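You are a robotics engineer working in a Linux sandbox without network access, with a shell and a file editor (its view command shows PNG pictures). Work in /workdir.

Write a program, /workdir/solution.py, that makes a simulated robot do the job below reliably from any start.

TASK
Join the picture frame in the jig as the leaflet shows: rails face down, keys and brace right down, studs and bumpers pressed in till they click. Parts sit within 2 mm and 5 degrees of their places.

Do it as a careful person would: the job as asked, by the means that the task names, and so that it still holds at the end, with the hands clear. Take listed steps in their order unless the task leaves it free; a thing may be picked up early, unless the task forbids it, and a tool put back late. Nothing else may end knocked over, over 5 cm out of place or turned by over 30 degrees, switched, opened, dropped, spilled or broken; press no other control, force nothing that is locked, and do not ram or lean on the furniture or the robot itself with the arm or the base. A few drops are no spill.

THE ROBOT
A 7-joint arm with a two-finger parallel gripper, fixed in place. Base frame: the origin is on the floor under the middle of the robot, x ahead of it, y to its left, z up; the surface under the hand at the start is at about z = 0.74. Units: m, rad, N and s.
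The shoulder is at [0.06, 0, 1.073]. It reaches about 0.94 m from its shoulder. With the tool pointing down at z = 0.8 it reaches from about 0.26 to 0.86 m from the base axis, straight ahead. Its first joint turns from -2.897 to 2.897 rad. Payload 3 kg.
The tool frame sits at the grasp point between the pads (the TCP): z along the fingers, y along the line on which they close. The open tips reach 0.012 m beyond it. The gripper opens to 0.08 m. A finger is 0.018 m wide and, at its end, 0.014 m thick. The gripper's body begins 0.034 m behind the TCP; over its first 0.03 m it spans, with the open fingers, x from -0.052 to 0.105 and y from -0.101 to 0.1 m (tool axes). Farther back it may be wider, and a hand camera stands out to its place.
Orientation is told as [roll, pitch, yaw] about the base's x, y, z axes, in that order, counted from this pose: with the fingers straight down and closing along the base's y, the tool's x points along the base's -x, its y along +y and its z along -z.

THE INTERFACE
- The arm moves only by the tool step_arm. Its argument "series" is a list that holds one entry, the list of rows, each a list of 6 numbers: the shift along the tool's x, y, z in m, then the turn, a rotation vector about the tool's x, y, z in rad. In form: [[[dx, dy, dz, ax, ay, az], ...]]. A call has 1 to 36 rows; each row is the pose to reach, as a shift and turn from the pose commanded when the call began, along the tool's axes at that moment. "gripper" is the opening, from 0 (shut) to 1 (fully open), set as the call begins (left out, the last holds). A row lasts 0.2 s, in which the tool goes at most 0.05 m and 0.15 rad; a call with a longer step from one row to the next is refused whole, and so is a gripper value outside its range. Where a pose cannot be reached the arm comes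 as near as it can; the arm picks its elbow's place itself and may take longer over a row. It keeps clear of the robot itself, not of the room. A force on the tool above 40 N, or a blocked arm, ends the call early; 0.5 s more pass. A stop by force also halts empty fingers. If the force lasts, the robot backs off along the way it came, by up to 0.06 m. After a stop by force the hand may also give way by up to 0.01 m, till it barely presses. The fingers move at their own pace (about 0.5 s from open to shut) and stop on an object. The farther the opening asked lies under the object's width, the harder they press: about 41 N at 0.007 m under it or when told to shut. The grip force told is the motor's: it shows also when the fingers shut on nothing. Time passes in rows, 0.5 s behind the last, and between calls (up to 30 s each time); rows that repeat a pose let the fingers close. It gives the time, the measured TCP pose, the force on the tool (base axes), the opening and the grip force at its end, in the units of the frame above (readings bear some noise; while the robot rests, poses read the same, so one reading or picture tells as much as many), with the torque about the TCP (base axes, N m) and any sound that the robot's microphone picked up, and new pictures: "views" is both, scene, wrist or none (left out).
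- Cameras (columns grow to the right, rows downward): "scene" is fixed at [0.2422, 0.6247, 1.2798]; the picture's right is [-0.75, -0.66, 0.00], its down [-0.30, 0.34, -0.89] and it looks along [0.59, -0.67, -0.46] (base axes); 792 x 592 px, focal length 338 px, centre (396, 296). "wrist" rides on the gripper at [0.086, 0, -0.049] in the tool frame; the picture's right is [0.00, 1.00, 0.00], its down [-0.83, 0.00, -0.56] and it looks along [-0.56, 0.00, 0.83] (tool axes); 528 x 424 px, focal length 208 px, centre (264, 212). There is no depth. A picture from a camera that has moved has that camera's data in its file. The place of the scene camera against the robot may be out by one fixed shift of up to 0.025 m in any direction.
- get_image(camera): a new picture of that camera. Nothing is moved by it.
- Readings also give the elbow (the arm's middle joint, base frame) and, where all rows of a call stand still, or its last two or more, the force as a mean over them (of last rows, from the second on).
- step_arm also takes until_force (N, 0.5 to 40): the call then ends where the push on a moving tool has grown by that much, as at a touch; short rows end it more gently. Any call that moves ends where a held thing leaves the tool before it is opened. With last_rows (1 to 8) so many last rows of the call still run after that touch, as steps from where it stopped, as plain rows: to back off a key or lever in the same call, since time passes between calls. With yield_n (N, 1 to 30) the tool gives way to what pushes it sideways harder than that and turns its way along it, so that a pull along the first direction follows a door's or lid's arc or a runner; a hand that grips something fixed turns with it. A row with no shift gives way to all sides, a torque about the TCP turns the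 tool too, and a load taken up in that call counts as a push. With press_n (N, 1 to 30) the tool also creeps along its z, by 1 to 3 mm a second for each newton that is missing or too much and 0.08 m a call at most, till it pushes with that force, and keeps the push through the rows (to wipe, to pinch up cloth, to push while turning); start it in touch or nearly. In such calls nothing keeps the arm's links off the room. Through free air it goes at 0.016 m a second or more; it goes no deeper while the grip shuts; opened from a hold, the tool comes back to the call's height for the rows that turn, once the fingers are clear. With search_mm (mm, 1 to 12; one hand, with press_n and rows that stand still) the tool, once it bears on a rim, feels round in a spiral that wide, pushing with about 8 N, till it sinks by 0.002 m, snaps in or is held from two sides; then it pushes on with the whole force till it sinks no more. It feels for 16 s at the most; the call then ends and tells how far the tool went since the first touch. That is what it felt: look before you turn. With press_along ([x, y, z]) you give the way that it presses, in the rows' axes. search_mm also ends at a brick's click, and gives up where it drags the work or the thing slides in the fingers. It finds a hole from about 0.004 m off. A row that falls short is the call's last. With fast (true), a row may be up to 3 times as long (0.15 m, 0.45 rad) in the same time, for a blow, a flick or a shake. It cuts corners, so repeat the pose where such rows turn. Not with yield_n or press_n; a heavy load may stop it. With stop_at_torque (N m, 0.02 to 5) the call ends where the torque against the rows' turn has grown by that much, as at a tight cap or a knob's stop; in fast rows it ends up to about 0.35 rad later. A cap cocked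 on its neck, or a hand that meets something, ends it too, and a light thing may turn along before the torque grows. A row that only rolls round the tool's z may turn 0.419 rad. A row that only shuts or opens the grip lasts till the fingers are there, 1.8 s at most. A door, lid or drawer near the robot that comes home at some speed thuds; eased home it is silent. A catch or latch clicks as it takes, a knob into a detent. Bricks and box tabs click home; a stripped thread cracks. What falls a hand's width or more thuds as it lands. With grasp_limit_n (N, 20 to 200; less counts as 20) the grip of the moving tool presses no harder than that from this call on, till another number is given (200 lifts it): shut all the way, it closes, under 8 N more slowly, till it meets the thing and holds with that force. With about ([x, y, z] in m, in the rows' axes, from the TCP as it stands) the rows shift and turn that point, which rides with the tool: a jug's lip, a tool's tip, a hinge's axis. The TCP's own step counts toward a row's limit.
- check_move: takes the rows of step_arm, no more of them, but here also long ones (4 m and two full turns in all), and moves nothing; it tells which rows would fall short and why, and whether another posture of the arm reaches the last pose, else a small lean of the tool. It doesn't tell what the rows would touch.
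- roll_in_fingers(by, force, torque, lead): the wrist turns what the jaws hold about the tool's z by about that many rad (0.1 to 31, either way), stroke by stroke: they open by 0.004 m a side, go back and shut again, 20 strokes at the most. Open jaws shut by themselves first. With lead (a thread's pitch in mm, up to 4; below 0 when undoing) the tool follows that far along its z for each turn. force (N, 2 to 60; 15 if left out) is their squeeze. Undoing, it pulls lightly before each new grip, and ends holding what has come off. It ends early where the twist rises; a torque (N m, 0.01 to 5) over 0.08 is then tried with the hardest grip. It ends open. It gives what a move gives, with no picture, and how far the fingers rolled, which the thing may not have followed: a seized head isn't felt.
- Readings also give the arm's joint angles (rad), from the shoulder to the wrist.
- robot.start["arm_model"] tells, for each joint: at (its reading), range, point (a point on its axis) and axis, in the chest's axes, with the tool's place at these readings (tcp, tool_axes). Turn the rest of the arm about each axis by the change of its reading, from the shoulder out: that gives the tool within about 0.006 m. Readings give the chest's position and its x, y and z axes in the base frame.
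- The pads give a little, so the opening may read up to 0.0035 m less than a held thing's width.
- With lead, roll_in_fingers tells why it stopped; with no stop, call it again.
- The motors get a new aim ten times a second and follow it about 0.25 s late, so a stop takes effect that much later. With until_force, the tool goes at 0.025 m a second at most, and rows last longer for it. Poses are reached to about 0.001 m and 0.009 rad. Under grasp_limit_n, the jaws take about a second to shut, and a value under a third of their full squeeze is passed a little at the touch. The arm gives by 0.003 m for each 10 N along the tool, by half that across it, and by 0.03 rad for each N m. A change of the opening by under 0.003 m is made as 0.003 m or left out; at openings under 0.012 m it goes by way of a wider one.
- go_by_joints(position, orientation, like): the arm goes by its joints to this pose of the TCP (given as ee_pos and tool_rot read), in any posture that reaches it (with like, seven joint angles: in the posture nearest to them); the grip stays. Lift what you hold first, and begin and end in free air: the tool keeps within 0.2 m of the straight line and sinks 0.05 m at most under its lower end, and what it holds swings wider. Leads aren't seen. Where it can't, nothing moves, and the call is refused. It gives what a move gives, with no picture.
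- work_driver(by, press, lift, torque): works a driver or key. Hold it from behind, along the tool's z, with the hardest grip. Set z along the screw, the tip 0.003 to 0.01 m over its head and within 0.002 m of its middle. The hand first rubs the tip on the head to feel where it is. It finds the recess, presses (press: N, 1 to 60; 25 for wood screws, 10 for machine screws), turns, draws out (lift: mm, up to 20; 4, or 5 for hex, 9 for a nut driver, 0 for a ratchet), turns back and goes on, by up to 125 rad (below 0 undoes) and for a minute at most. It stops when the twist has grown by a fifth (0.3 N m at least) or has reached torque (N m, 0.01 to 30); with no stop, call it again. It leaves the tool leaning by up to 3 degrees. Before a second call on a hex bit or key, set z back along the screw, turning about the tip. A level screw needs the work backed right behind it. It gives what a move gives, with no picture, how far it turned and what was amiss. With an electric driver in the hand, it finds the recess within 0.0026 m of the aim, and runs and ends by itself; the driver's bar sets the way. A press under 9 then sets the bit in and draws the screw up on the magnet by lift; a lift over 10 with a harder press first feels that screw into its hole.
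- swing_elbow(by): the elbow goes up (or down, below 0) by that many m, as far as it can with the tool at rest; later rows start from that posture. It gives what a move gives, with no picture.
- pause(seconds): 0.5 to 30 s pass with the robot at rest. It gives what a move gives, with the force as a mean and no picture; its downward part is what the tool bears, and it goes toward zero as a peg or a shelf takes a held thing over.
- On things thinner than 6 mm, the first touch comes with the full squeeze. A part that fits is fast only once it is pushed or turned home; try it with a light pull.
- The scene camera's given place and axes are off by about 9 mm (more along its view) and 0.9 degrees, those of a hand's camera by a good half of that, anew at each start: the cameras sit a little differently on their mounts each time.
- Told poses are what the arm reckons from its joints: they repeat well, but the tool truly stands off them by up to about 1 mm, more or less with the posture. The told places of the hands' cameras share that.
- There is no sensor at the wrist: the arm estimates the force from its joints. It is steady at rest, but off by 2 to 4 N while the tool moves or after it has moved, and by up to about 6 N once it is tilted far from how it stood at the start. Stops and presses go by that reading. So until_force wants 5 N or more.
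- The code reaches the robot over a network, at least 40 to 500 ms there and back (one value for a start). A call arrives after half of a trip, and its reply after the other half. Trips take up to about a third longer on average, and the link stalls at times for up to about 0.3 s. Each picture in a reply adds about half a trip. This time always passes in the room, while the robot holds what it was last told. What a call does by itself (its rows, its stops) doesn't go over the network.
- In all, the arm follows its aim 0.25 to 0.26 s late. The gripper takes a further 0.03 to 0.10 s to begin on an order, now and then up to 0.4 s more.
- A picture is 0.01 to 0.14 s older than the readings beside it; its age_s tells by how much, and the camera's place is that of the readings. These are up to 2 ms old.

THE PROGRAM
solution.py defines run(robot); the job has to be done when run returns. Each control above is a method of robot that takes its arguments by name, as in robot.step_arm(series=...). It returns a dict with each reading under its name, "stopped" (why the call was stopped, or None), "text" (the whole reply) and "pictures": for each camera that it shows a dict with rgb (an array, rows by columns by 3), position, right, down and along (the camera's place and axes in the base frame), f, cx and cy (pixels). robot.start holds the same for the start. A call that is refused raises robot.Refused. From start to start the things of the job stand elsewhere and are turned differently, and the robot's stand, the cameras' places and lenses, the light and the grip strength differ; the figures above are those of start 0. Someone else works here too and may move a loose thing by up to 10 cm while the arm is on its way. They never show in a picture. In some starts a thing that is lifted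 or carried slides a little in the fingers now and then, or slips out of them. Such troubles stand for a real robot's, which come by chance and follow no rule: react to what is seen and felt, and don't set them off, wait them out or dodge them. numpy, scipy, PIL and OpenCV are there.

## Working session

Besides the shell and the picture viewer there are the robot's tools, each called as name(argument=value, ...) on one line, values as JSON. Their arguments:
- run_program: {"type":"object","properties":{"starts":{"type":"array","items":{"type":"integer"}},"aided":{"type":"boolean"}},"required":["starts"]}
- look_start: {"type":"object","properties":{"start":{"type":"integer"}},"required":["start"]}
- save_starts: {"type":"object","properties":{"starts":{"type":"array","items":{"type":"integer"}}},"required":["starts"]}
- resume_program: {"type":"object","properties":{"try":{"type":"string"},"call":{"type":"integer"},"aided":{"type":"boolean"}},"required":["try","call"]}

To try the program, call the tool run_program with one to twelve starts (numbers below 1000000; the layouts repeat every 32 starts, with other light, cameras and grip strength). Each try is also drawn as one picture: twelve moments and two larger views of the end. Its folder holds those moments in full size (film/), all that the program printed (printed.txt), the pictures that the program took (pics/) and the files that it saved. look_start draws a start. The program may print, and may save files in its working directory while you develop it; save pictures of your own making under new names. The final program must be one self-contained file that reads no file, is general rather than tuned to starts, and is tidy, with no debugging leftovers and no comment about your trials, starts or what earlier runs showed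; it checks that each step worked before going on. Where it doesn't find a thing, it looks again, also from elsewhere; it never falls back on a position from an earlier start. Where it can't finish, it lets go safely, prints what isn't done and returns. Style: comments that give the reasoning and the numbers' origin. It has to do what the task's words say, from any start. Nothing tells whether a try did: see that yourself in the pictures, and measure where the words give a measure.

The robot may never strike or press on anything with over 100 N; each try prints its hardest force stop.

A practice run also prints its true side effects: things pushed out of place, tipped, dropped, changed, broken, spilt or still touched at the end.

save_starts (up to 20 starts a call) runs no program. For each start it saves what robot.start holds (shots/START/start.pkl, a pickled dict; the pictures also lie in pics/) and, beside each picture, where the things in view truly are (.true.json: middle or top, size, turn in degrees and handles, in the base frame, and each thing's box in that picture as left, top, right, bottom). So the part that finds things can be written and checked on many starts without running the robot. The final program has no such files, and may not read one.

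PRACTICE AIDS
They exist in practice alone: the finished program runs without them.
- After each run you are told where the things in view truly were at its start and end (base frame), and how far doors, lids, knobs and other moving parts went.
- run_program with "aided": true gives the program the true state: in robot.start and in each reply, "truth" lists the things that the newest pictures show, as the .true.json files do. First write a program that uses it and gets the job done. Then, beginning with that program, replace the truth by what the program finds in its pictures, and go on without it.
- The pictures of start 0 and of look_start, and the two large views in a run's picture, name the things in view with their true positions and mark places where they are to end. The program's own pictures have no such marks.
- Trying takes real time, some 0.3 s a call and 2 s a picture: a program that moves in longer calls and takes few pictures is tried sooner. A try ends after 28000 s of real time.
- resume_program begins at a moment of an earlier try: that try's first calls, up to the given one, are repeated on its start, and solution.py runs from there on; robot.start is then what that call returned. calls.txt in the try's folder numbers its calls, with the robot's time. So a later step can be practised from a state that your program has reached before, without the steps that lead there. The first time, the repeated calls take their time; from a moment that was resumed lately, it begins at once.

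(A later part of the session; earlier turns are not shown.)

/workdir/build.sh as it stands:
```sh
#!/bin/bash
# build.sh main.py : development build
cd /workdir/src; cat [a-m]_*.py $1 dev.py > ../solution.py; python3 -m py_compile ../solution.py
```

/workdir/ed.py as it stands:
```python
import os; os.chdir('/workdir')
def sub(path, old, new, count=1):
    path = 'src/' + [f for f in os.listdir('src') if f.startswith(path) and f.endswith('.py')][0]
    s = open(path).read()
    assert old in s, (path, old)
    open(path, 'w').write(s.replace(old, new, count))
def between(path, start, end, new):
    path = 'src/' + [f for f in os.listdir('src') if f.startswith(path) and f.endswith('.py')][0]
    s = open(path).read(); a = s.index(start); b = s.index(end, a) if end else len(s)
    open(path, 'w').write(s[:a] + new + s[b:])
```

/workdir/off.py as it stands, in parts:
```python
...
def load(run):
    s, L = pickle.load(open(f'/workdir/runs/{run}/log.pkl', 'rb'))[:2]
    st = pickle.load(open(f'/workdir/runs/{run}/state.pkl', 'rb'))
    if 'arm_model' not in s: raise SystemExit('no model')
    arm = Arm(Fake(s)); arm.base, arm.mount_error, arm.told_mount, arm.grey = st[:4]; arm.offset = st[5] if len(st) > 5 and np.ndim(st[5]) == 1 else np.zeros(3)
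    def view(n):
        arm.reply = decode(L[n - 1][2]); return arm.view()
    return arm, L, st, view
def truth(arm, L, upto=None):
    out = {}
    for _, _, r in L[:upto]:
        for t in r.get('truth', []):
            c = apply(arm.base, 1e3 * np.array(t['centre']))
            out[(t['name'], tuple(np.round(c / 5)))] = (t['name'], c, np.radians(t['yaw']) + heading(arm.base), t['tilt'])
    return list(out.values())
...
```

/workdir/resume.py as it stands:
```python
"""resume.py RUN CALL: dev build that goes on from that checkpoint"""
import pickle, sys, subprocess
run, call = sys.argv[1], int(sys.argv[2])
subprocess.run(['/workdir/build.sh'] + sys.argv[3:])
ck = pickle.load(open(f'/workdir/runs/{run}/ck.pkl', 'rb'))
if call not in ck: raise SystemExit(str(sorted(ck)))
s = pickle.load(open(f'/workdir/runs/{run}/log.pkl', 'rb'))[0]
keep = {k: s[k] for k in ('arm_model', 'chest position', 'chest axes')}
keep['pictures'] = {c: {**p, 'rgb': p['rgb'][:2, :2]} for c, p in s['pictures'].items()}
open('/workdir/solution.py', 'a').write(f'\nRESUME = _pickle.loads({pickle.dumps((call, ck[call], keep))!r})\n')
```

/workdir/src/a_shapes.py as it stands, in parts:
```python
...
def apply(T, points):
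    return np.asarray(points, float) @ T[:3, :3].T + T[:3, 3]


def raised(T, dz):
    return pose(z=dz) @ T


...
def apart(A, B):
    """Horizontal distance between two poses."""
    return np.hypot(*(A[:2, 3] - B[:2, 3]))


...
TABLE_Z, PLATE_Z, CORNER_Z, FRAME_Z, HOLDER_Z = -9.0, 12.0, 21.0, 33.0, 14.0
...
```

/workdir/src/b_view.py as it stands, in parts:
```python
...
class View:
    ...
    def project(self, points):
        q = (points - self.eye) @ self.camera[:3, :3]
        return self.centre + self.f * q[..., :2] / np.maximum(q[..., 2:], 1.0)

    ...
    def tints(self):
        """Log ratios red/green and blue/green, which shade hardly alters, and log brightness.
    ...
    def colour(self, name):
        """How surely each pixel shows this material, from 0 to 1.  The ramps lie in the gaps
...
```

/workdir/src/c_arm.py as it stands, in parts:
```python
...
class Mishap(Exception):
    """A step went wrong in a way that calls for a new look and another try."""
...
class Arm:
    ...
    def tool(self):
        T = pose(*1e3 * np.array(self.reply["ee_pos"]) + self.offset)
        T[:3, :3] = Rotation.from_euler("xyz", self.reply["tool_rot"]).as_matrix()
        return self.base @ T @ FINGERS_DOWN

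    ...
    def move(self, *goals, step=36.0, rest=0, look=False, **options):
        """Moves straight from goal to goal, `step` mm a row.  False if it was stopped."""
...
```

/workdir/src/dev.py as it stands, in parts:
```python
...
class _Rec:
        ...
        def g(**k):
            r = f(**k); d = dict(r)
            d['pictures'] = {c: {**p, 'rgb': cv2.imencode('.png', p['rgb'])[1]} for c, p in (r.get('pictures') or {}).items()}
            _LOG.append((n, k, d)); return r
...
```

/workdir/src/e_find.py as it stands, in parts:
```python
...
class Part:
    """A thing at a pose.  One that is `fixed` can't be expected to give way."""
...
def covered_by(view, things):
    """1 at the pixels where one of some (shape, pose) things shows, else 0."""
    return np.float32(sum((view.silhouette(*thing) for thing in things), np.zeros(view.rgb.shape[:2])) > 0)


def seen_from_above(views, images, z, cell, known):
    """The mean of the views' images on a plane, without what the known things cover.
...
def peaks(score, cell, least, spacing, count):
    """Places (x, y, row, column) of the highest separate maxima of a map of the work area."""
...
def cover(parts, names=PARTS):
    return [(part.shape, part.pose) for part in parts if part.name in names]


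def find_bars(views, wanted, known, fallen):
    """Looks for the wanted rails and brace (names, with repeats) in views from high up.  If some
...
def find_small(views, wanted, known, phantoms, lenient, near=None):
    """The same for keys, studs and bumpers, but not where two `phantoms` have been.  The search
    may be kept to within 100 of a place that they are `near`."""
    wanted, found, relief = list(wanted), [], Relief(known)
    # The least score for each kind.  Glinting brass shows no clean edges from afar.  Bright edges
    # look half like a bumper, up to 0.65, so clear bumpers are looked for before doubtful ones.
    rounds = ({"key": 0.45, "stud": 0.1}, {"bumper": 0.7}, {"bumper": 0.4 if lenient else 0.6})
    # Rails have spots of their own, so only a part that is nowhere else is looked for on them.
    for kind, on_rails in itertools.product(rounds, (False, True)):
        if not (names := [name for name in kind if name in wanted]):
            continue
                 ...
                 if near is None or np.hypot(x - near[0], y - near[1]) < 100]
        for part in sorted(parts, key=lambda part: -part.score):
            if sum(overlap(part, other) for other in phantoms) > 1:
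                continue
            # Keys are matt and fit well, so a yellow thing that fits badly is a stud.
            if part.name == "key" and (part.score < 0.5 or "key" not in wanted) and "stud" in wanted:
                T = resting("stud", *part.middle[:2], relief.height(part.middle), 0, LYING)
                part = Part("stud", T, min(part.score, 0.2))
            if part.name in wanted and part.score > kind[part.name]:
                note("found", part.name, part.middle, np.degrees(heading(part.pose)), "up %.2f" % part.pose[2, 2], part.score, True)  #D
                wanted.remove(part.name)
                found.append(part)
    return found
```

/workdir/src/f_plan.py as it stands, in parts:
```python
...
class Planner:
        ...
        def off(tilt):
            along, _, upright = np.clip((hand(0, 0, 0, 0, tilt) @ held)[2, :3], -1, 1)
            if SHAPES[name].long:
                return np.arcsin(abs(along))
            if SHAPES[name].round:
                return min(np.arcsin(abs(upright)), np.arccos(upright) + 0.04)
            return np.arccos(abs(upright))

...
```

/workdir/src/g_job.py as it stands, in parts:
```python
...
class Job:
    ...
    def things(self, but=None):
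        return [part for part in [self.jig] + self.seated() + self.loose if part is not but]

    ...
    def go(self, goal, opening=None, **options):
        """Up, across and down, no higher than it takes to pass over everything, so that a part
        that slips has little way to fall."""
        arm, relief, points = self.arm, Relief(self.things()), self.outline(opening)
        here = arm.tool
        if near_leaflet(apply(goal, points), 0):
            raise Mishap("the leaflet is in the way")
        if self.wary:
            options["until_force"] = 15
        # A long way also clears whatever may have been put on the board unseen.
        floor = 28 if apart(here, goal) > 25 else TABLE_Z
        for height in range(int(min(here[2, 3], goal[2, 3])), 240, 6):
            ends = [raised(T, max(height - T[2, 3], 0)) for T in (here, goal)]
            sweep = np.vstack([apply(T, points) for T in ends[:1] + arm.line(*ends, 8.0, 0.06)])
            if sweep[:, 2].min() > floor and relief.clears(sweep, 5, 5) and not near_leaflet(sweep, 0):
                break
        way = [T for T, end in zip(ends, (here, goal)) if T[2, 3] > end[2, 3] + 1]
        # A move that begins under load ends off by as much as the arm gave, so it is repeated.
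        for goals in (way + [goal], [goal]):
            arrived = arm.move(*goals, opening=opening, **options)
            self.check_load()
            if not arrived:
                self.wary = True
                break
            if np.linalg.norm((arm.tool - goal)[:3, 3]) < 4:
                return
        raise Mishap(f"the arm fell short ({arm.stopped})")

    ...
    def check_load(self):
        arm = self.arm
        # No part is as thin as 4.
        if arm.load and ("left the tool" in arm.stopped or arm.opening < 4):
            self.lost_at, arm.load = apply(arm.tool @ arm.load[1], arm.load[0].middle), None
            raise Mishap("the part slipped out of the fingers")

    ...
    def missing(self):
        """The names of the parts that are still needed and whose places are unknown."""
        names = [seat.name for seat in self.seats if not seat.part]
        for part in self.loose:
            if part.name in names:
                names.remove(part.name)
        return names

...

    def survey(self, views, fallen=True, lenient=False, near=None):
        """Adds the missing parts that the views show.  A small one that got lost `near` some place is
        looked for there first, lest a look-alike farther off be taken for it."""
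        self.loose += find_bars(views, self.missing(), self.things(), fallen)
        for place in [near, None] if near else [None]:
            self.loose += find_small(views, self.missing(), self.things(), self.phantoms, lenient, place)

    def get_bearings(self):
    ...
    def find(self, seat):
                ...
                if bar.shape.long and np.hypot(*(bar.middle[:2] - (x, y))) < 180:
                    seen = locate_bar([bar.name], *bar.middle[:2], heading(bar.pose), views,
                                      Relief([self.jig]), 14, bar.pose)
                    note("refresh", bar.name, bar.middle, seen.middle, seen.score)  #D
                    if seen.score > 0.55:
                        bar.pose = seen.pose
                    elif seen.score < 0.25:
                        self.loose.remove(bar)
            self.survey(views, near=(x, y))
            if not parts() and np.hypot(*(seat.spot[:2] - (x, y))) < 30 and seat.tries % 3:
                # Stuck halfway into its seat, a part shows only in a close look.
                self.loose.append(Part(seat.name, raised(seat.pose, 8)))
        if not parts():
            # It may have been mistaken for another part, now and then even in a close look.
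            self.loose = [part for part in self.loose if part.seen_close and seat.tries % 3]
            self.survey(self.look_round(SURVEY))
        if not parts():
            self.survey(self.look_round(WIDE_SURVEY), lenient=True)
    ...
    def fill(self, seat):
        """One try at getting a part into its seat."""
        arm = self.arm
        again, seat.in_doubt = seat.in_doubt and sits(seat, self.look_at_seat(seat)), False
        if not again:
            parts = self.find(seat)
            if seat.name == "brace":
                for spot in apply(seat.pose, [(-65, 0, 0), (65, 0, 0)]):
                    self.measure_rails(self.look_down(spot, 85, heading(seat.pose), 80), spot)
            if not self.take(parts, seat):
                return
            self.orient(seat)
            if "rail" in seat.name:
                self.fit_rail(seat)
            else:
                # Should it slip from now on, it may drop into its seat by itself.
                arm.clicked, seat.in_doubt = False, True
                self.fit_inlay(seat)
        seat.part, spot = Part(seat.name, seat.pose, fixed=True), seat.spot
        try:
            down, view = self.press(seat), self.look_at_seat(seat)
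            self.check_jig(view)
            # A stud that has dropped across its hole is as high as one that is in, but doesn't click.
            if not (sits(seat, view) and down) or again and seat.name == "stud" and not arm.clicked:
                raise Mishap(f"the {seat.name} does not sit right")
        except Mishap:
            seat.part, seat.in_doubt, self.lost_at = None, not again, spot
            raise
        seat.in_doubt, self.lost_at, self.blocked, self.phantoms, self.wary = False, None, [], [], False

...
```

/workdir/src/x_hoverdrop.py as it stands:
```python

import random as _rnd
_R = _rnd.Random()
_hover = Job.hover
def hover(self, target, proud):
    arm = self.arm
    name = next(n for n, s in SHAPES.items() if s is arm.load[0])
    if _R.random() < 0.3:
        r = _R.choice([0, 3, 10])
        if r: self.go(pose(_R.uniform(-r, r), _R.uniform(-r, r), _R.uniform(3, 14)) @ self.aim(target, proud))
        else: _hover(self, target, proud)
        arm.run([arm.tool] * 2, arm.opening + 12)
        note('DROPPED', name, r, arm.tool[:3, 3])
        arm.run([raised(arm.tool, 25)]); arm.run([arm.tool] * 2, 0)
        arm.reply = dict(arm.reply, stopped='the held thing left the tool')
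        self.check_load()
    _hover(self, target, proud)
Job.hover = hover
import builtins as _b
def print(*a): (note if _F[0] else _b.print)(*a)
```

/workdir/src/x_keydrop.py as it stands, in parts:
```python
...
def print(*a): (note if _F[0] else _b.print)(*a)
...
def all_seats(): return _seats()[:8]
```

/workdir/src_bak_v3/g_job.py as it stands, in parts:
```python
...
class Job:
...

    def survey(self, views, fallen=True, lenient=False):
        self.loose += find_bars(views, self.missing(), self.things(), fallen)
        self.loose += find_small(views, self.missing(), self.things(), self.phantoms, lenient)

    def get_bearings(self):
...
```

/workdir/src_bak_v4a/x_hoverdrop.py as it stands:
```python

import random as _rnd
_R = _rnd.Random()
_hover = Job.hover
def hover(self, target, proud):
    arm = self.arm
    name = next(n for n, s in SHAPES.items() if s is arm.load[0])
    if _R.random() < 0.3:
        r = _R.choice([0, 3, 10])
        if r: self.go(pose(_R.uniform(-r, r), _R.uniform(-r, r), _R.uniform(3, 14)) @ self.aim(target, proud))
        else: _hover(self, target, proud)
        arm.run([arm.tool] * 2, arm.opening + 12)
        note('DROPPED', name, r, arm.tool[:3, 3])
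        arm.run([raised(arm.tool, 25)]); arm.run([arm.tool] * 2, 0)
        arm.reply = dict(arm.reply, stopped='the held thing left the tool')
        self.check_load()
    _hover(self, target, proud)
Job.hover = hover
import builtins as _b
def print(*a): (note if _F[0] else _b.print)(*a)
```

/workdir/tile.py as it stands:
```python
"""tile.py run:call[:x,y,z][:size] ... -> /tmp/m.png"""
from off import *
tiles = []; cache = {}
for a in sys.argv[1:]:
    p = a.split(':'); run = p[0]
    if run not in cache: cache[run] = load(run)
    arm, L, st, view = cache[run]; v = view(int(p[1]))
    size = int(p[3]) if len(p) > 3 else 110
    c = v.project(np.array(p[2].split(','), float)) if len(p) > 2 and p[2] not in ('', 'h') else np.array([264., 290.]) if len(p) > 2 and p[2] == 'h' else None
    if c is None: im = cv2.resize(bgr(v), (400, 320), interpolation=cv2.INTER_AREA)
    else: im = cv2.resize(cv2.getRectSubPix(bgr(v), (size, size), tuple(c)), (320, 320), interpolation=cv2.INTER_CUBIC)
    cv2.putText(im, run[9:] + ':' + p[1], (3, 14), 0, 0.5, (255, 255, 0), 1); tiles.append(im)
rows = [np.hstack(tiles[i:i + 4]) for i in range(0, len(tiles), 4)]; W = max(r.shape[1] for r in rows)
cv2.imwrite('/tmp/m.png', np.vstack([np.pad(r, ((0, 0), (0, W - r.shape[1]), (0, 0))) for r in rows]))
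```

```bash
cd /workdir && grep -B3 "not where it was" runs/055_start22[03]/notes.txt | grep "relocate" | cut -c1-150; grep -B6 -A3 "passed its" runs/055_start223/notes.txt | grep -v "  fit" | cut -c1-170; grep "DROPPED\|MISHAP\|found key\|lay down" runs/055_start223/notes.txt | tail -22 | cut -c1-120
```

```text
runs/055_start223/notes.txt-#161 relocate key [ 186.56 -114.17    5.62] -> key [ 185.94 -115.55   21.15] 169.18 up 1.000 0.38
runs/055_start223/notes.txt-#167 relocate key [347.61 -71.44   5.54] -> key [344.52 -69.42  10.23] 178.01 up 0.741 0.40
runs/055_start223/notes.txt-#175 relocate key [348.5  -68.16  21.97] -> key [348.55 -69.14  21.86] -23.44 up 0.002 0.25
runs/055_start223/notes.txt-#254 relocate key [347.96 -68.3    9.98] -> key [345.18 -69.14   9.42] 179.53 up 0.311 0.37
runs/055_start223/notes.txt-#261 relocate key [348.18 -68.57   9.96] -> key [348.34 -69.35   6.98] 1.96 up 0.418 0.41
#189   run 4 [ 99.51 -69.1   56.57] -> [ 99.22 -67.73  60.93] [-0.40 0.20 12.80] 18.80 {}  []
#189   hover 2.50 1.53
#190   run 5 [ 99.51 -69.1   54.07] -> [ 99.02 -66.92  60.23] [0.50 0.80 25.70] 18.80 {}  []
#190   hover 0 2.40
#191   run 5 [ 99.51 -69.1   54.07] -> [ 99.42 -66.92  59.53] [2.60 1.40 36.40] 18.80 {}  []
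#191   hover 0 2.40
#192   run 4 [ 99.51 -69.1   54.07] -> [ 99.62 -66.93  61.23] [-0.90 0.00 0.30] 18.60 {} stopped in row 2: the force on the tool passed its []
#192   hover 0 2.43
#193   run 5 [ 99.51 -69.1   54.07] -> [ 99.12 -65.72  59.63] [2.40 0.20 18.60] 18.60 {}  []
#193   hover 0 3.64
#115 lay down key True [-203.88  -16.12   16.39] 189.76 -29.79
#155 DROPPED key 3 [102.31 -70.14  67.13]
#157 MISHAP the part slipped out of the fingers 
#160 found key [ 186.56 -114.17    5.62] 164.12 up -0.00 0.49 True
#161 MISHAP the key is not where it was 
#164 found key [344.58 -69.26  10.11] -58.75 up -0.00 0.52 True
#167 MISHAP the key is not where it was 
#173 found key [384.99   4.42  18.94] 0.37 up 1.00 0.72 True
#173 found key [348.3  -67.75  10.04] 20.17 up -0.00 0.52 True
#175 MISHAP the key is not where it was 
#179 found key [385.24   4.44  18.82] 179.60 up 1.00 0.76 True
#179 found key [348.28 -68.49  10.02] 24.82 up -0.00 0.59 True
#211 DROPPED key 3 [99.48 71.18 59.66]
#213 MISHAP the part slipped out of the fingers 
#216 found key [100.03  67.33  38.54] 162.31 up 0.00 0.77 True
#223 lay down key True [210.03  80.    16.15] -86.30 49.27
#254 MISHAP the key is not where it was 
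#259 found key [348.5  -69.29   9.96] -0.13 up -0.00 0.61 True
#261 MISHAP the key is not where it was 
#264 found key [ 110.6  -131.52    5.79] 0.39 up 0.00 0.80 True
#271 lay down key True [242.88 -20.    16.15] 97.95 49.27
#286 lay down key True [300.   -10.27  16.39] 193.71 -29.79
```

```bash
cd /workdir && grep "^#15[7-9] \|^#160 \|^#18[6-8] \|^#19[4-9] \|^#20[0-2] " runs/055_start223/notes.txt | grep -v " run " | cut -c1-130 | head -40; python3 tile.py 055_start223:158:99,-69,38:90 055_start223:159:99,-69,38:90 055_start223:160:99,-69,38:90 055_start223:187:99,-69,38:90;  python3 - <<'EOF'
exec(open('/workdir/off.py').read())
arm, L, st, view = load('055_start223')
print([(c.round(1), round(np.degrees(y)), t) for nm,c,y,t in truth(arm, L[157:160]) if 'key' in nm])
EOF
```

```text
#157 MISHAP the part slipped out of the fingers 
#157 Trying again: the part slipped out of the fingers.
#157 checkpoint
#158 SEATED key [0. 0. 0.] 0.12
#160   fit key 0.48 -0.0, key 0.49 -0.0, key 0.36 -0.0, key 0.41 0.0, key 0.27 0.0, key 0.43 0.0,
#160 found key [ 186.56 -114.17    5.62] 164.12 up -0.00 0.49 True
#160 hold key indirect [-10.   0.   8.] yaw -13.72 tilt 0.00 open 34.00 cost 6.68
#186   held [0.61 0.63 0.63] 0
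#186 in hand key 1.00 [-0. -0.  0.] [ 0. -0. -0.] [TRUE [-0.7 -0.4  1.1] tilt 0 vs 0]
#187   jig [ 0.26 -0.11] -0.42 1.00 35
#187   rail bottom rail [ 0.55 -0.43] -1.32 0.94 51
#187   rail short rail [ 0.4  -0.38] 0.65 0.94 36
#187 SEATED key [0. 0. 0.] 0.20
#187   held [0.76 0.78 0.78] 0
#187 in hand key 1.00 [ 0. -0. -0.] [ 0. -0.  0.] [TRUE [-0.1 -0.8  0.9] tilt 0 vs 0]
#187   place [-0.01 -0.79] [ 0.59 -0.02]
#195 searched -2.04 [-1.09 -0.7 ] stopped in row 3: it sank and bears agai
#195 left key -2.04 [-0.27  1.26] []
#199 touch -0.47
#201   jig [0.37 0.  ] -0.75 1.00 52
#201 SEATED key [0. 0. 0.] 1.00
#201 checkpoint
#201 hold key direct [0.  0.  5.5] yaw 20.85 tilt 0.00 open 34.00 cost 0.81
#202   fit key 0.80 1.0, key 0.36 -0.0, key 0.29 -0.0, key 0.31 -0.0, key 0.17 1.0, key 0.20 -0.0,
#202 relocate key [385.61  54.48  18.81] -> key [385.33  54.8   19.04] -0.49 up 1.000 0.80
#202 hold key direct [ 0.01 -0.    5.51] yaw 19.30 tilt 0.00 open 34.00 cost 0.81
[(array([-97.7, -69.1,  24.5]), 135, 180), (array([ 86.3, -62.3,  36.6]), 33, 90), (array([385.4,   5.4,  17.8]), 0, 0), (array([385.4,  55.4,  17.9]), 0, 0)]
```

View /tmp/m.png

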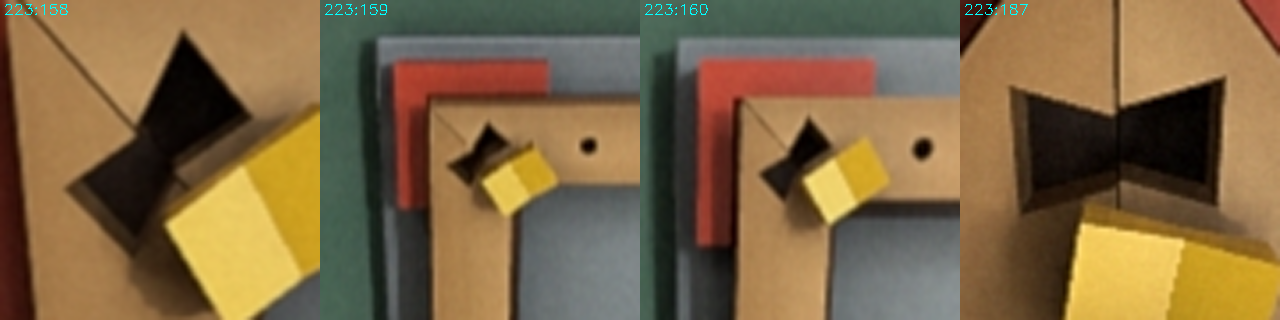

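```bash
cd /workdir && ./build.sh && grep -n "def colour" -A22 src/b_view.py; cat > t_spot3.py <<'EOF'
exec(open('off.py').read())
def note(*a): pass
for run,c,far in (('055_start223',157,(159,160)),('054_start213',163,(165,166)),('054_start214',144,(146,147)),('054_start218',142,(144,145)),('054_start215',245,(251,252)),('054_start213',304,(306,307)),('051_start209',212,(214,215))):
    arm, L, st, view = load(run)
    d = pickle.loads(pickle.load(open(f'runs/{run}/ck.pkl','rb'))[c]); vars(arm).update(d['arm'])
    seats=all_seats()
    known=[Part('jig', d['jig'], fixed=True)]+[Part(s.name,T,fixed=True) for s,T in zip(seats,d['seats']) if T is not None]+[Part(*p) for p in d['loose']]
    try: vs=[view(n) for n in far]
    except Exception: print(run,'no view'); continue
    images=[v.colour('yellow')*covered_by(v, cover(known)) for v in vs]
    spots = seen_from_above(vs, images, FRAME_Z, 2.0, cover(known, ['key','stud']))[0]
    spots = cv2.GaussianBlur(spots, (0, 0), 2.5); spots -= cv2.GaussianBlur(spots, (0, 0), 8)
    print(run, d['lost_at'].round(), [(round(x),round(y),round(float(spots[r,c]),2)) for x,y,r,c in peaks(spots,2.0,0.04,20,6)])
    if run=='055_start223':
        for p in [(80,-57),(93,-66),(90,-58)]:
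            u,v=np.int32(vs[0].project(np.array([[*p,44.]]))[0]); print(vs[0].rgb[v,u], [float(t[v,u].round(2)) for t in vs[0].tints()], vs[0].colour('yellow')[v,u])
EOF
python3 t_spot3.py
```

```text
79:    def colour(self, name):
80-        """How surely each pixel shows this material, from 0 to 1.  The ramps lie in the gaps
81-        between the materials' tints."""
82-        if name not in self._maps:
83-            red, blue, _ = self.tints()
84-            if name == "red":
85-                # Glare turns it pink; wood is as red as that, but lacks blue.
86-                sure = ramp(red + 0.7 * blue, 0.2, 0.42) * ramp(red, 0.15, 0.3)
87-            elif name == "green":
88-                sure = ramp(red, -0.06, -0.15)
89-            elif name == "wood":
90-                sure = ramp(red - blue, 0.25, 0.42) * ramp(red, 0.65, 0.5) * ramp(blue, -0.9, -0.7)
91-            elif name == "yellow":
92-                # Brass also has pale glints and mirrors the green board; wood is redder than both.
93-                pale = ramp(-blue - red, 0.25, 0.4) * ramp(red, -0.2, -0.1) * ramp(blue, -0.3, -0.4)
94-                sure = np.maximum(ramp(blue, -0.55, -0.75) * ramp(red, 0.8, 0.6), pale)
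95-            else:
96-                sure = ramp(red, -0.1, -0.03) * ramp(red - blue, 0.4, 0.28)
97-            self._maps[name] = np.float32(sure)
98-        return self._maps[name]
99-
100-    def bright_spots(self):
101-        """White things on the grey table differ from it only in being lighter than around."""
055_start223 [102. -70.  80.] [(86, -62, 0.66), (-102, 66, 0.24), (-84, 50, 0.19), (-84, -52, 0.17), (-4, 64, 0.16), (94, 74, 0.15)]
[94. 82. 54.] [0.18000000715255737, -0.4000000059604645, 4.590000152587891] 0.0
[141. 111.  31.] [0.2800000011920929, -1.0, 4.840000152587891] 1.0
[226. 192.  78.] [0.2199999988079071, -0.8700000047683716, 5.289999961853027] 1.0
054_start213 [-100.   72.   78.] [(-96, 70, 0.69), (108, -64, 0.09), (102, 74, 0.07), (-4, -68, 0.06), (102, 0, 0.06), (-90, -76, 0.06)]
054_start214 no view
054_start218 [144.  84.  56.] [(-4, 64, 0.18), (-102, 66, 0.16), (94, 74, 0.15), (-82, -52, 0.15), (-82, 52, 0.14), (-4, -66, 0.11)]
054_start215 [-99.  70.  66.] [(-100, 74, 0.69), (104, 72, 0.13), (78, -54, 0.06), (-62, -72, 0.06), (102, 0, 0.06), (106, -60, 0.05)]
054_start213 no view
051_start209 [-104.    1.   79.] [(-86, 48, 0.11), (-84, 0, 0.11), (104, 74, 0.09), (-96, 78, 0.09), (108, -64, 0.07), (102, 0, 0.07)]
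```

```bash
cd /workdir && python3 - <<'EOF'
import glob,re,numpy as np
E=[]
for f in sorted(glob.glob('/workdir/runs/0[3-5]*/notes.txt')):
    L=open(f).read().split('\n')
    for i,l in enumerate(L):
        if '  hover ' in l and ' run ' in L[i-1]:
            v=re.findall(r'\[([^\]]*)\]',L[i-1])
            try: g,a,F=(np.array(x.split(),float) for x in v[:3])
            except Exception: continue
            E.append((a[2]-g[2],F[2],f.split('/')[-2],l.split()[0]))
z=np.array([e[0] for e in E]); print(len(z),np.percentile(z,[0,1,50,99,99.7,100]).round(2))
print([(round(float(e[0]),1),float(e[1]),e[2],e[3]) for e in E if e[0]>1.8])
EOF
```

```text
2688 [-2.44 -1.08 -0.02  1.21  3.9   7.16]
[(2.6, 6.1, '049_start200', '#407'), (3.1, 12.5, '049_start200', '#408'), (2.7, 17.0, '049_start200', '#409'), (2.6, 9.9, '049_start200', '#437'), (3.5, 21.9, '049_start200', '#438'), (3.0, 29.4, '049_start200', '#439'), (2.5, 35.2, '049_start200', '#440'), (3.9, 13.1, '050_start204', '#174'), (3.9, 20.2, '050_start204', '#175'), (3.5, 29.3, '050_start204', '#176'), (3.3, 35.7, '050_start204', '#177'), (5.3, 15.9, '050_start204', '#225'), (4.0, 15.6, '054_start215', '#167'), (3.8, 21.9, '054_start215', '#168'), (3.6, 30.1, '054_start215', '#169'), (3.5, 36.6, '054_start215', '#170'), (4.4, 12.8, '055_start223', '#189'), (6.2, 25.7, '055_start223', '#190'), (5.5, 36.4, '055_start223', '#191'), (7.2, 0.3, '055_start223', '#192'), (5.6, 18.6, '055_start223', '#193')]
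```

```bash
cd /workdir && python3 - <<'EOF'
from ed import *
sub('g', '''    def survey(self, views, fallen=True, lenient=False, near=None):
        """Adds the missing parts that the views show.  A small one that got lost `near` some place is
        looked for there first, lest a look-alike farther off be taken for it."""
        self.loose += find_bars(views, self.missing(), self.things(), fallen)
        for place in [near, None] if near else [None]:
            self.loose += find_small(views, self.missing(), self.things(), self.phantoms, lenient, place)
''', '''    def survey(self, views, fallen=True, lenient=False):
        self.loose += find_bars(views, self.missing(), self.things(), fallen)
        self.loose += find_small(views, self.missing(), self.things(), self.phantoms, lenient)
''')
sub('g', '''            self.survey(views, near=(x, y))
''', '''            # What shows clearly nearby counts, even if a look-alike farther off has been taken for it.
            self.loose += find_small(views, [seat.name] * 2, self.things(), self.phantoms, False, (x, y))
            self.survey(views)
''')
sub('e', '''    """The same for keys, studs and bumpers, but not where two `phantoms` have been.  The search
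    may be kept to within 100 of a place that they are `near`."""''',
'''    """The same for keys, studs and bumpers, but not where two `phantoms` have been.  Given a place
    that they are `near`, only clear fits within 100 of it count."""''')
sub('e', "if part.name in wanted and part.score > kind[part.name]:", "if part.name in wanted and part.score > max(kind[part.name], 0.65 if near else 0):")
sub('g', '''            self.check_load()
            error = apply(''', '''            self.check_load()
            if arm.tool[2, 3] > goal[2, 3] + lift + 2.2:
                arm.move(raised(arm.tool, 25), step=5)
                self.lost_at, self.wary = target[:3, 3], True
                raise Mishap("something lies in the way")
            error = apply(''')
sub('g', '''            if not arrived:
                self.wary = True
                break
            if np.linalg.norm((arm.tool - goal)[:3, 3]) < 4:
                return
        raise Mishap''', '''            if not arrived:
                break
            if np.linalg.norm((arm.tool - goal)[:3, 3]) < 4:
                return
        self.wary = True
        raise Mishap''')
sub('g', '''        # A long way also clears whatever may have been put on the board unseen.
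        floor = 28 if apart(here, goal) > 25 else TABLE_Z
''', '''        # A long way also clears whatever may lie unseen on the board, and after a bump, on the frame.
        floor = TABLE_Z if apart(here, goal) < 25 else 55 if self.wary else 28
''')
EOF
./build.sh; grep -n "    def go" -A32 src/g_job.py | tail -24; grep -n "    def hover" -A18 src/g_job.py
```

```text
47-        # A long way also clears whatever may lie unseen on the board, and after a bump, on the frame.
48-        floor = TABLE_Z if apart(here, goal) < 25 else 55 if self.wary else 28
49-        for height in range(int(min(here[2, 3], goal[2, 3])), 240, 6):
50-            ends = [raised(T, max(height - T[2, 3], 0)) for T in (here, goal)]
51-            sweep = np.vstack([apply(T, points) for T in ends[:1] + arm.line(*ends, 8.0, 0.06)])
52-            if sweep[:, 2].min() > floor and relief.clears(sweep, 5, 5) and not near_leaflet(sweep, 0):
53-                break
54-        way = [T for T, end in zip(ends, (here, goal)) if T[2, 3] > end[2, 3] + 1]
55-        # A move that begins under load ends off by as much as the arm gave, so it is repeated.
56-        for goals in (way + [goal], [goal]):
57-            arrived = arm.move(*goals, opening=opening, **options)
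58-            self.check_load()
59-            if not arrived:
60-                break
61-            if np.linalg.norm((arm.tool - goal)[:3, 3]) < 4:
62-                return
63-        self.wary = True
64-        raise Mishap(f"the arm fell short ({arm.stopped})")
65-
66-    def look_down(self, point, height, yaw, opening=None):
67-        """A view from `height` above a point, or from as much higher as the hand needs."""
68-        arm, relief, outline = self.arm, Relief(self.things()), self.outline(opening)
69-
70-        def placed(yaw):
383:    def hover(self, target, proud):
384-        """Brings the held part exactly over a place.  The joints stick within a millimetre of
385-        their aim, so the move is repeated with what is left of the error."""
386-        arm, goal, corners = self.arm, self.aim(target, proud), self.arm.load[0].vertices
387-        self.go(raised(goal, 6))
388-        for lift in (2.5, 0, 0, 0, 0):
389-            arm.move(raised(goal, lift), step=2, rest=1)
390-            self.check_load()
391-            if arm.tool[2, 3] > goal[2, 3] + lift + 2.2:
392-                arm.move(raised(arm.tool, 25), step=5)
393-                self.lost_at, self.wary = target[:3, 3], True
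394-                raise Mishap("something lies in the way")
395-            error = apply(arm.tool @ arm.load[1], corners) - apply(target, corners)
396-            note("  hover", lift, np.hypot(*error.T[:2]).max())  #D
397-            if not lift and np.hypot(*error.T[:2]).max() < 0.35:
398-                break
399-
400-    def measure_rails(self, view, near):
401-        """Corrects the poses of the seated rails from their edges near a point."""
```

```bash
cd /workdir && python3 - <<'EOF'
from ed import *
sub('g', '''            if arm.tool[2, 3] > goal[2, 3] + lift + 2.2:
                arm.move(raised(arm.tool, 25), step=5)
                self.lost_at, self.wary = target[:3, 3], True
                raise Mishap("something lies in the way")
''', '''            # Twice that much too high, it rests on something.
            if arm.tool[2, 3] > goal[2, 3] + lift + 2.2:
                arm.move(raised(arm.tool, 25), step=5)
                self.wary = True
                raise Mishap("something lies in the way")
''')
sub('g', '''                # Should it slip from now on, it may drop into its seat by itself.
                arm.clicked, seat.in_doubt = False, True
''', '''                # Should this fail, the part may have dropped in by itself, or another lies in the way.
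                arm.clicked, seat.in_doubt, self.lost_at = False, True, seat.spot
''')
EOF
python3 resume.py 055_start223 157
```

```text
(no output)
```

resume_program(try="055_start223", call=157, aided=true)

```text
start 223: the program ran to its end; ended at 869 s after 226 calls; force stops 0; side effects: none; picture: runs/056_start223/film.png
truly, at the start (base frame, m): bottom rail middle [0.625, 0.571, 0.759], turned 0.0 degrees; plain rail middle [0.625, 0.496, 0.759], turned 0.0 degrees; short rail middle [0.695, 0.418, 0.759], turned 165.0 degrees; short rail middle [0.675, -0.024, 0.759], turned 0.0 degrees; dovetail key middle [0.51, -0.215, 0.768], turned -90.0 degrees; dovetail key middle [0.56, -0.215, 0.768], turned -90.0 degrees; dovetail key middle [0.61, -0.215, 0.768], turned -90.0 degrees; dovetail key middle [0.66, -0.215, 0.768], turned -90.0 degrees; pine brace middle [0.741, -0.164, 0.756], turned 31.0 degrees; hanging stud middle [0.489, -0.016, 0.757], turned 64.0 degrees; rubber bumper middle [0.515, 0.435, 0.764], turned -90.0 degrees; hanging stud middle [0.536, -0.172, 0.757], turned -90.0 degrees; rubber bumper middle [0.514, 0.356, 0.759], turned -19.0 degrees; corner jig middle [0.605, 0.17, 0.759], turned -90.0 degrees; green work board middle [0.625, 0.17, 0.751], turned -90.0 degrees
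truly, at the end (base frame, m): bottom rail middle [0.536, 0.17, 0.771], turned -90.0 degrees; plain rail middle [0.675, 0.17, 0.771], turned 90.0 degrees; short rail middle [0.605, 0.269, 0.771], turned -180.0 degrees; short rail middle [0.605, 0.07, 0.771], turned 0.0 degrees; dovetail key middle [0.536, 0.269, 0.775], turned 45.0 degrees; dovetail key middle [0.536, 0.071, 0.775], turned -45.0 degrees; dovetail key middle [0.674, 0.269, 0.775], turned -41.0 degrees; dovetail key middle [0.674, 0.071, 0.775], turned -135.0 degrees; pine brace middle [0.605, 0.17, 0.775], turned 90.0 degrees; hanging stud middle [0.605, 0.272, 0.786], turned 69.0 degrees; rubber bumper middle [0.533, 0.108, 0.784], turned -119.0 degrees; hanging stud middle [0.605, 0.068, 0.786], turned -50.0 degrees; rubber bumper middle [0.533, 0.232, 0.784], turned 11.0 degrees; corner jig middle [0.605, 0.17, 0.759], turned -90.0 degrees; green work board middle [0.625, 0.17, 0.751], turned -90.0 degrees; joining leaflet middle [0.895, 0.17, 0.873], turned -90.0 degrees
```

```bash
cd /workdir && grep "MISHAP\|found \|lay down" runs/056_start223/notes.txt | cut -c1-120 | head; ./build.sh x_hoverdrop.py; rm -rf src_bak_v4b; cp -r src src_bak_v4b
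```

```text
#159 found key [ 85.22 -62.42  38.51] 36.14 up 0.22 0.70 True
#159 found brace [333.65 135.75   7.14] 30.64 up 1.00 0.87 True
#159 found stud [342.08 -69.34   7.68] -0.13 up -0.00 0.69 True
#159 found stud [ 186.25 -115.63    7.82] 148.17 up -0.00 0.58 True
#159 found bumper [-192.41  -87.9     7.71] 126.06 up 0.64 0.79 True
#166 lay down key True [210.3  -20.    16.39] 94.43 -29.79
#264 lay down stud True [200.   -20.64  14.62] 183.32 0.00
#301 lay down stud True [300.   -21.26  14.08] 13.98 0.00
#357 found bumper [-265.28  -89.69   15.12] 0.00 up 1.00 0.91 True
```

```bash
cd /workdir && ls && wc -l src/*.py && diff -rq src src_bak_v4b; cat final.py
```

```text
__pycache__
build.sh
cal0.npy
cal0.py
cal0b.npy
cal1.py
d0
data0.pkl
drops.py
dump2.py
ed.py
explore.py
final.py
fitgeo.py
geo.py
lib0.py
mont.py
off.py
pics
res31.py
resume.py
runs
shots
solution.py
solution_final_v1.py
solution_final_v2.py
solution_final_v3.py
src
src_bak_0324
src_bak_v1
src_bak_v2
src_bak_v3
src_bak_v4a
src_bak_v4b
start0
summ.py
t_cal.py
t_cal2.py
t_cal3.py
t_calib.py
t_close.py
t_dims.py
t_find.py
t_fing.py
t_fing2.py
t_flip.py
t_hist.py
t_inhand.py
t_jig.py
t_keys.py
t_leaf.py
t_leaf2.py
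t_lodge.py
t_over.py
t_plan.py
t_push.py
t_rest.py
t_side.py
t_small.py
t_small2.py
t_small3.py
t_spot.py
t_spot2.py
t_spot3.py
t_tint.py
t_txt.py
tile.py
   250 src/a_shapes.py
   282 src/b_view.py
   203 src/c_arm.py
   186 src/d_jig.py
    62 src/dev.py
   380 src/e_find.py
   337 src/f_plan.py
   660 src/g_job.py
    20 src/x_collect.py
    16 src/x_drag.py
    36 src/x_drop.py
    20 src/x_hoverdrop.py
    22 src/x_keydrop.py
     8 src/x_once.py
     8 src/x_push.py
    11 src/x_tilt.py
    41 src/x_touch.py
    29 src/x_wedge.py
    38 src/x_wiggle.py
  2609 total
"""final.py: writes the finished solution.py"""
import glob, ast, re
text = ''.join(l for f in sorted(glob.glob('/workdir/src/[a-m]_*.py')) if not f.endswith('dev.py') for l in open(f) if not l.rstrip().endswith('#D'))
open('/workdir/solution.py', 'w').write(text)
tree = ast.parse(text)
words = re.findall(r'\w+', re.sub(r'""".*?"""|#[^\n]*', '', text, flags=re.S))
for n in ast.walk(tree):
    if isinstance(n, (ast.FunctionDef, ast.ClassDef)) and words.count(n.name) < 2: print('unused', n.name)
    if isinstance(n, ast.FunctionDef):
        st = {m.id for m in ast.walk(n) if isinstance(m, ast.Name) and isinstance(m.ctx, ast.Store)} | {a.arg for a in n.args.args}
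        ld = {m.id for m in ast.walk(n) if isinstance(m, ast.Name) and isinstance(m.ctx, ast.Load)}
        if st - ld - {'_', 'self'}: print('unused in', n.name, st - ld - {'_', 'self'})
for n in tree.body:
    if isinstance(n, ast.Assign):
        for m in ast.walk(n.targets[0]):
            if isinstance(m, ast.Name) and words.count(m.id) < 2: print('unused', m.id)
for a in {n.attr for n in ast.walk(tree) if isinstance(n, ast.Attribute) and isinstance(n.ctx, ast.Store)} - {n.attr for n in ast.walk(tree) if isinstance(n, ast.Attribute) and isinstance(n.ctx, ast.Load)}: print('attr never read', a)
import builtins
defined = {n.id for n in ast.walk(tree) if isinstance(n, ast.Name) and isinstance(n.ctx, ast.Store)} | {n.name for n in ast.walk(tree) if isinstance(n, (ast.FunctionDef, ast.ClassDef, ast.ExceptHandler))} | {n.arg for n in ast.walk(tree) if isinstance(n, ast.arg)} | {(n.asname or n.name) for n in ast.walk(tree) if isinstance(n, ast.alias)} | set(dir(builtins))
print('undefined', {n.id for n in ast.walk(tree) if isinstance(n, ast.Name)} - defined)
L = text.splitlines(); print(len(L), 'lines; over 110:', [(i + 1, len(l)) for i, l in enumerate(L) if len(l) > 110])
```

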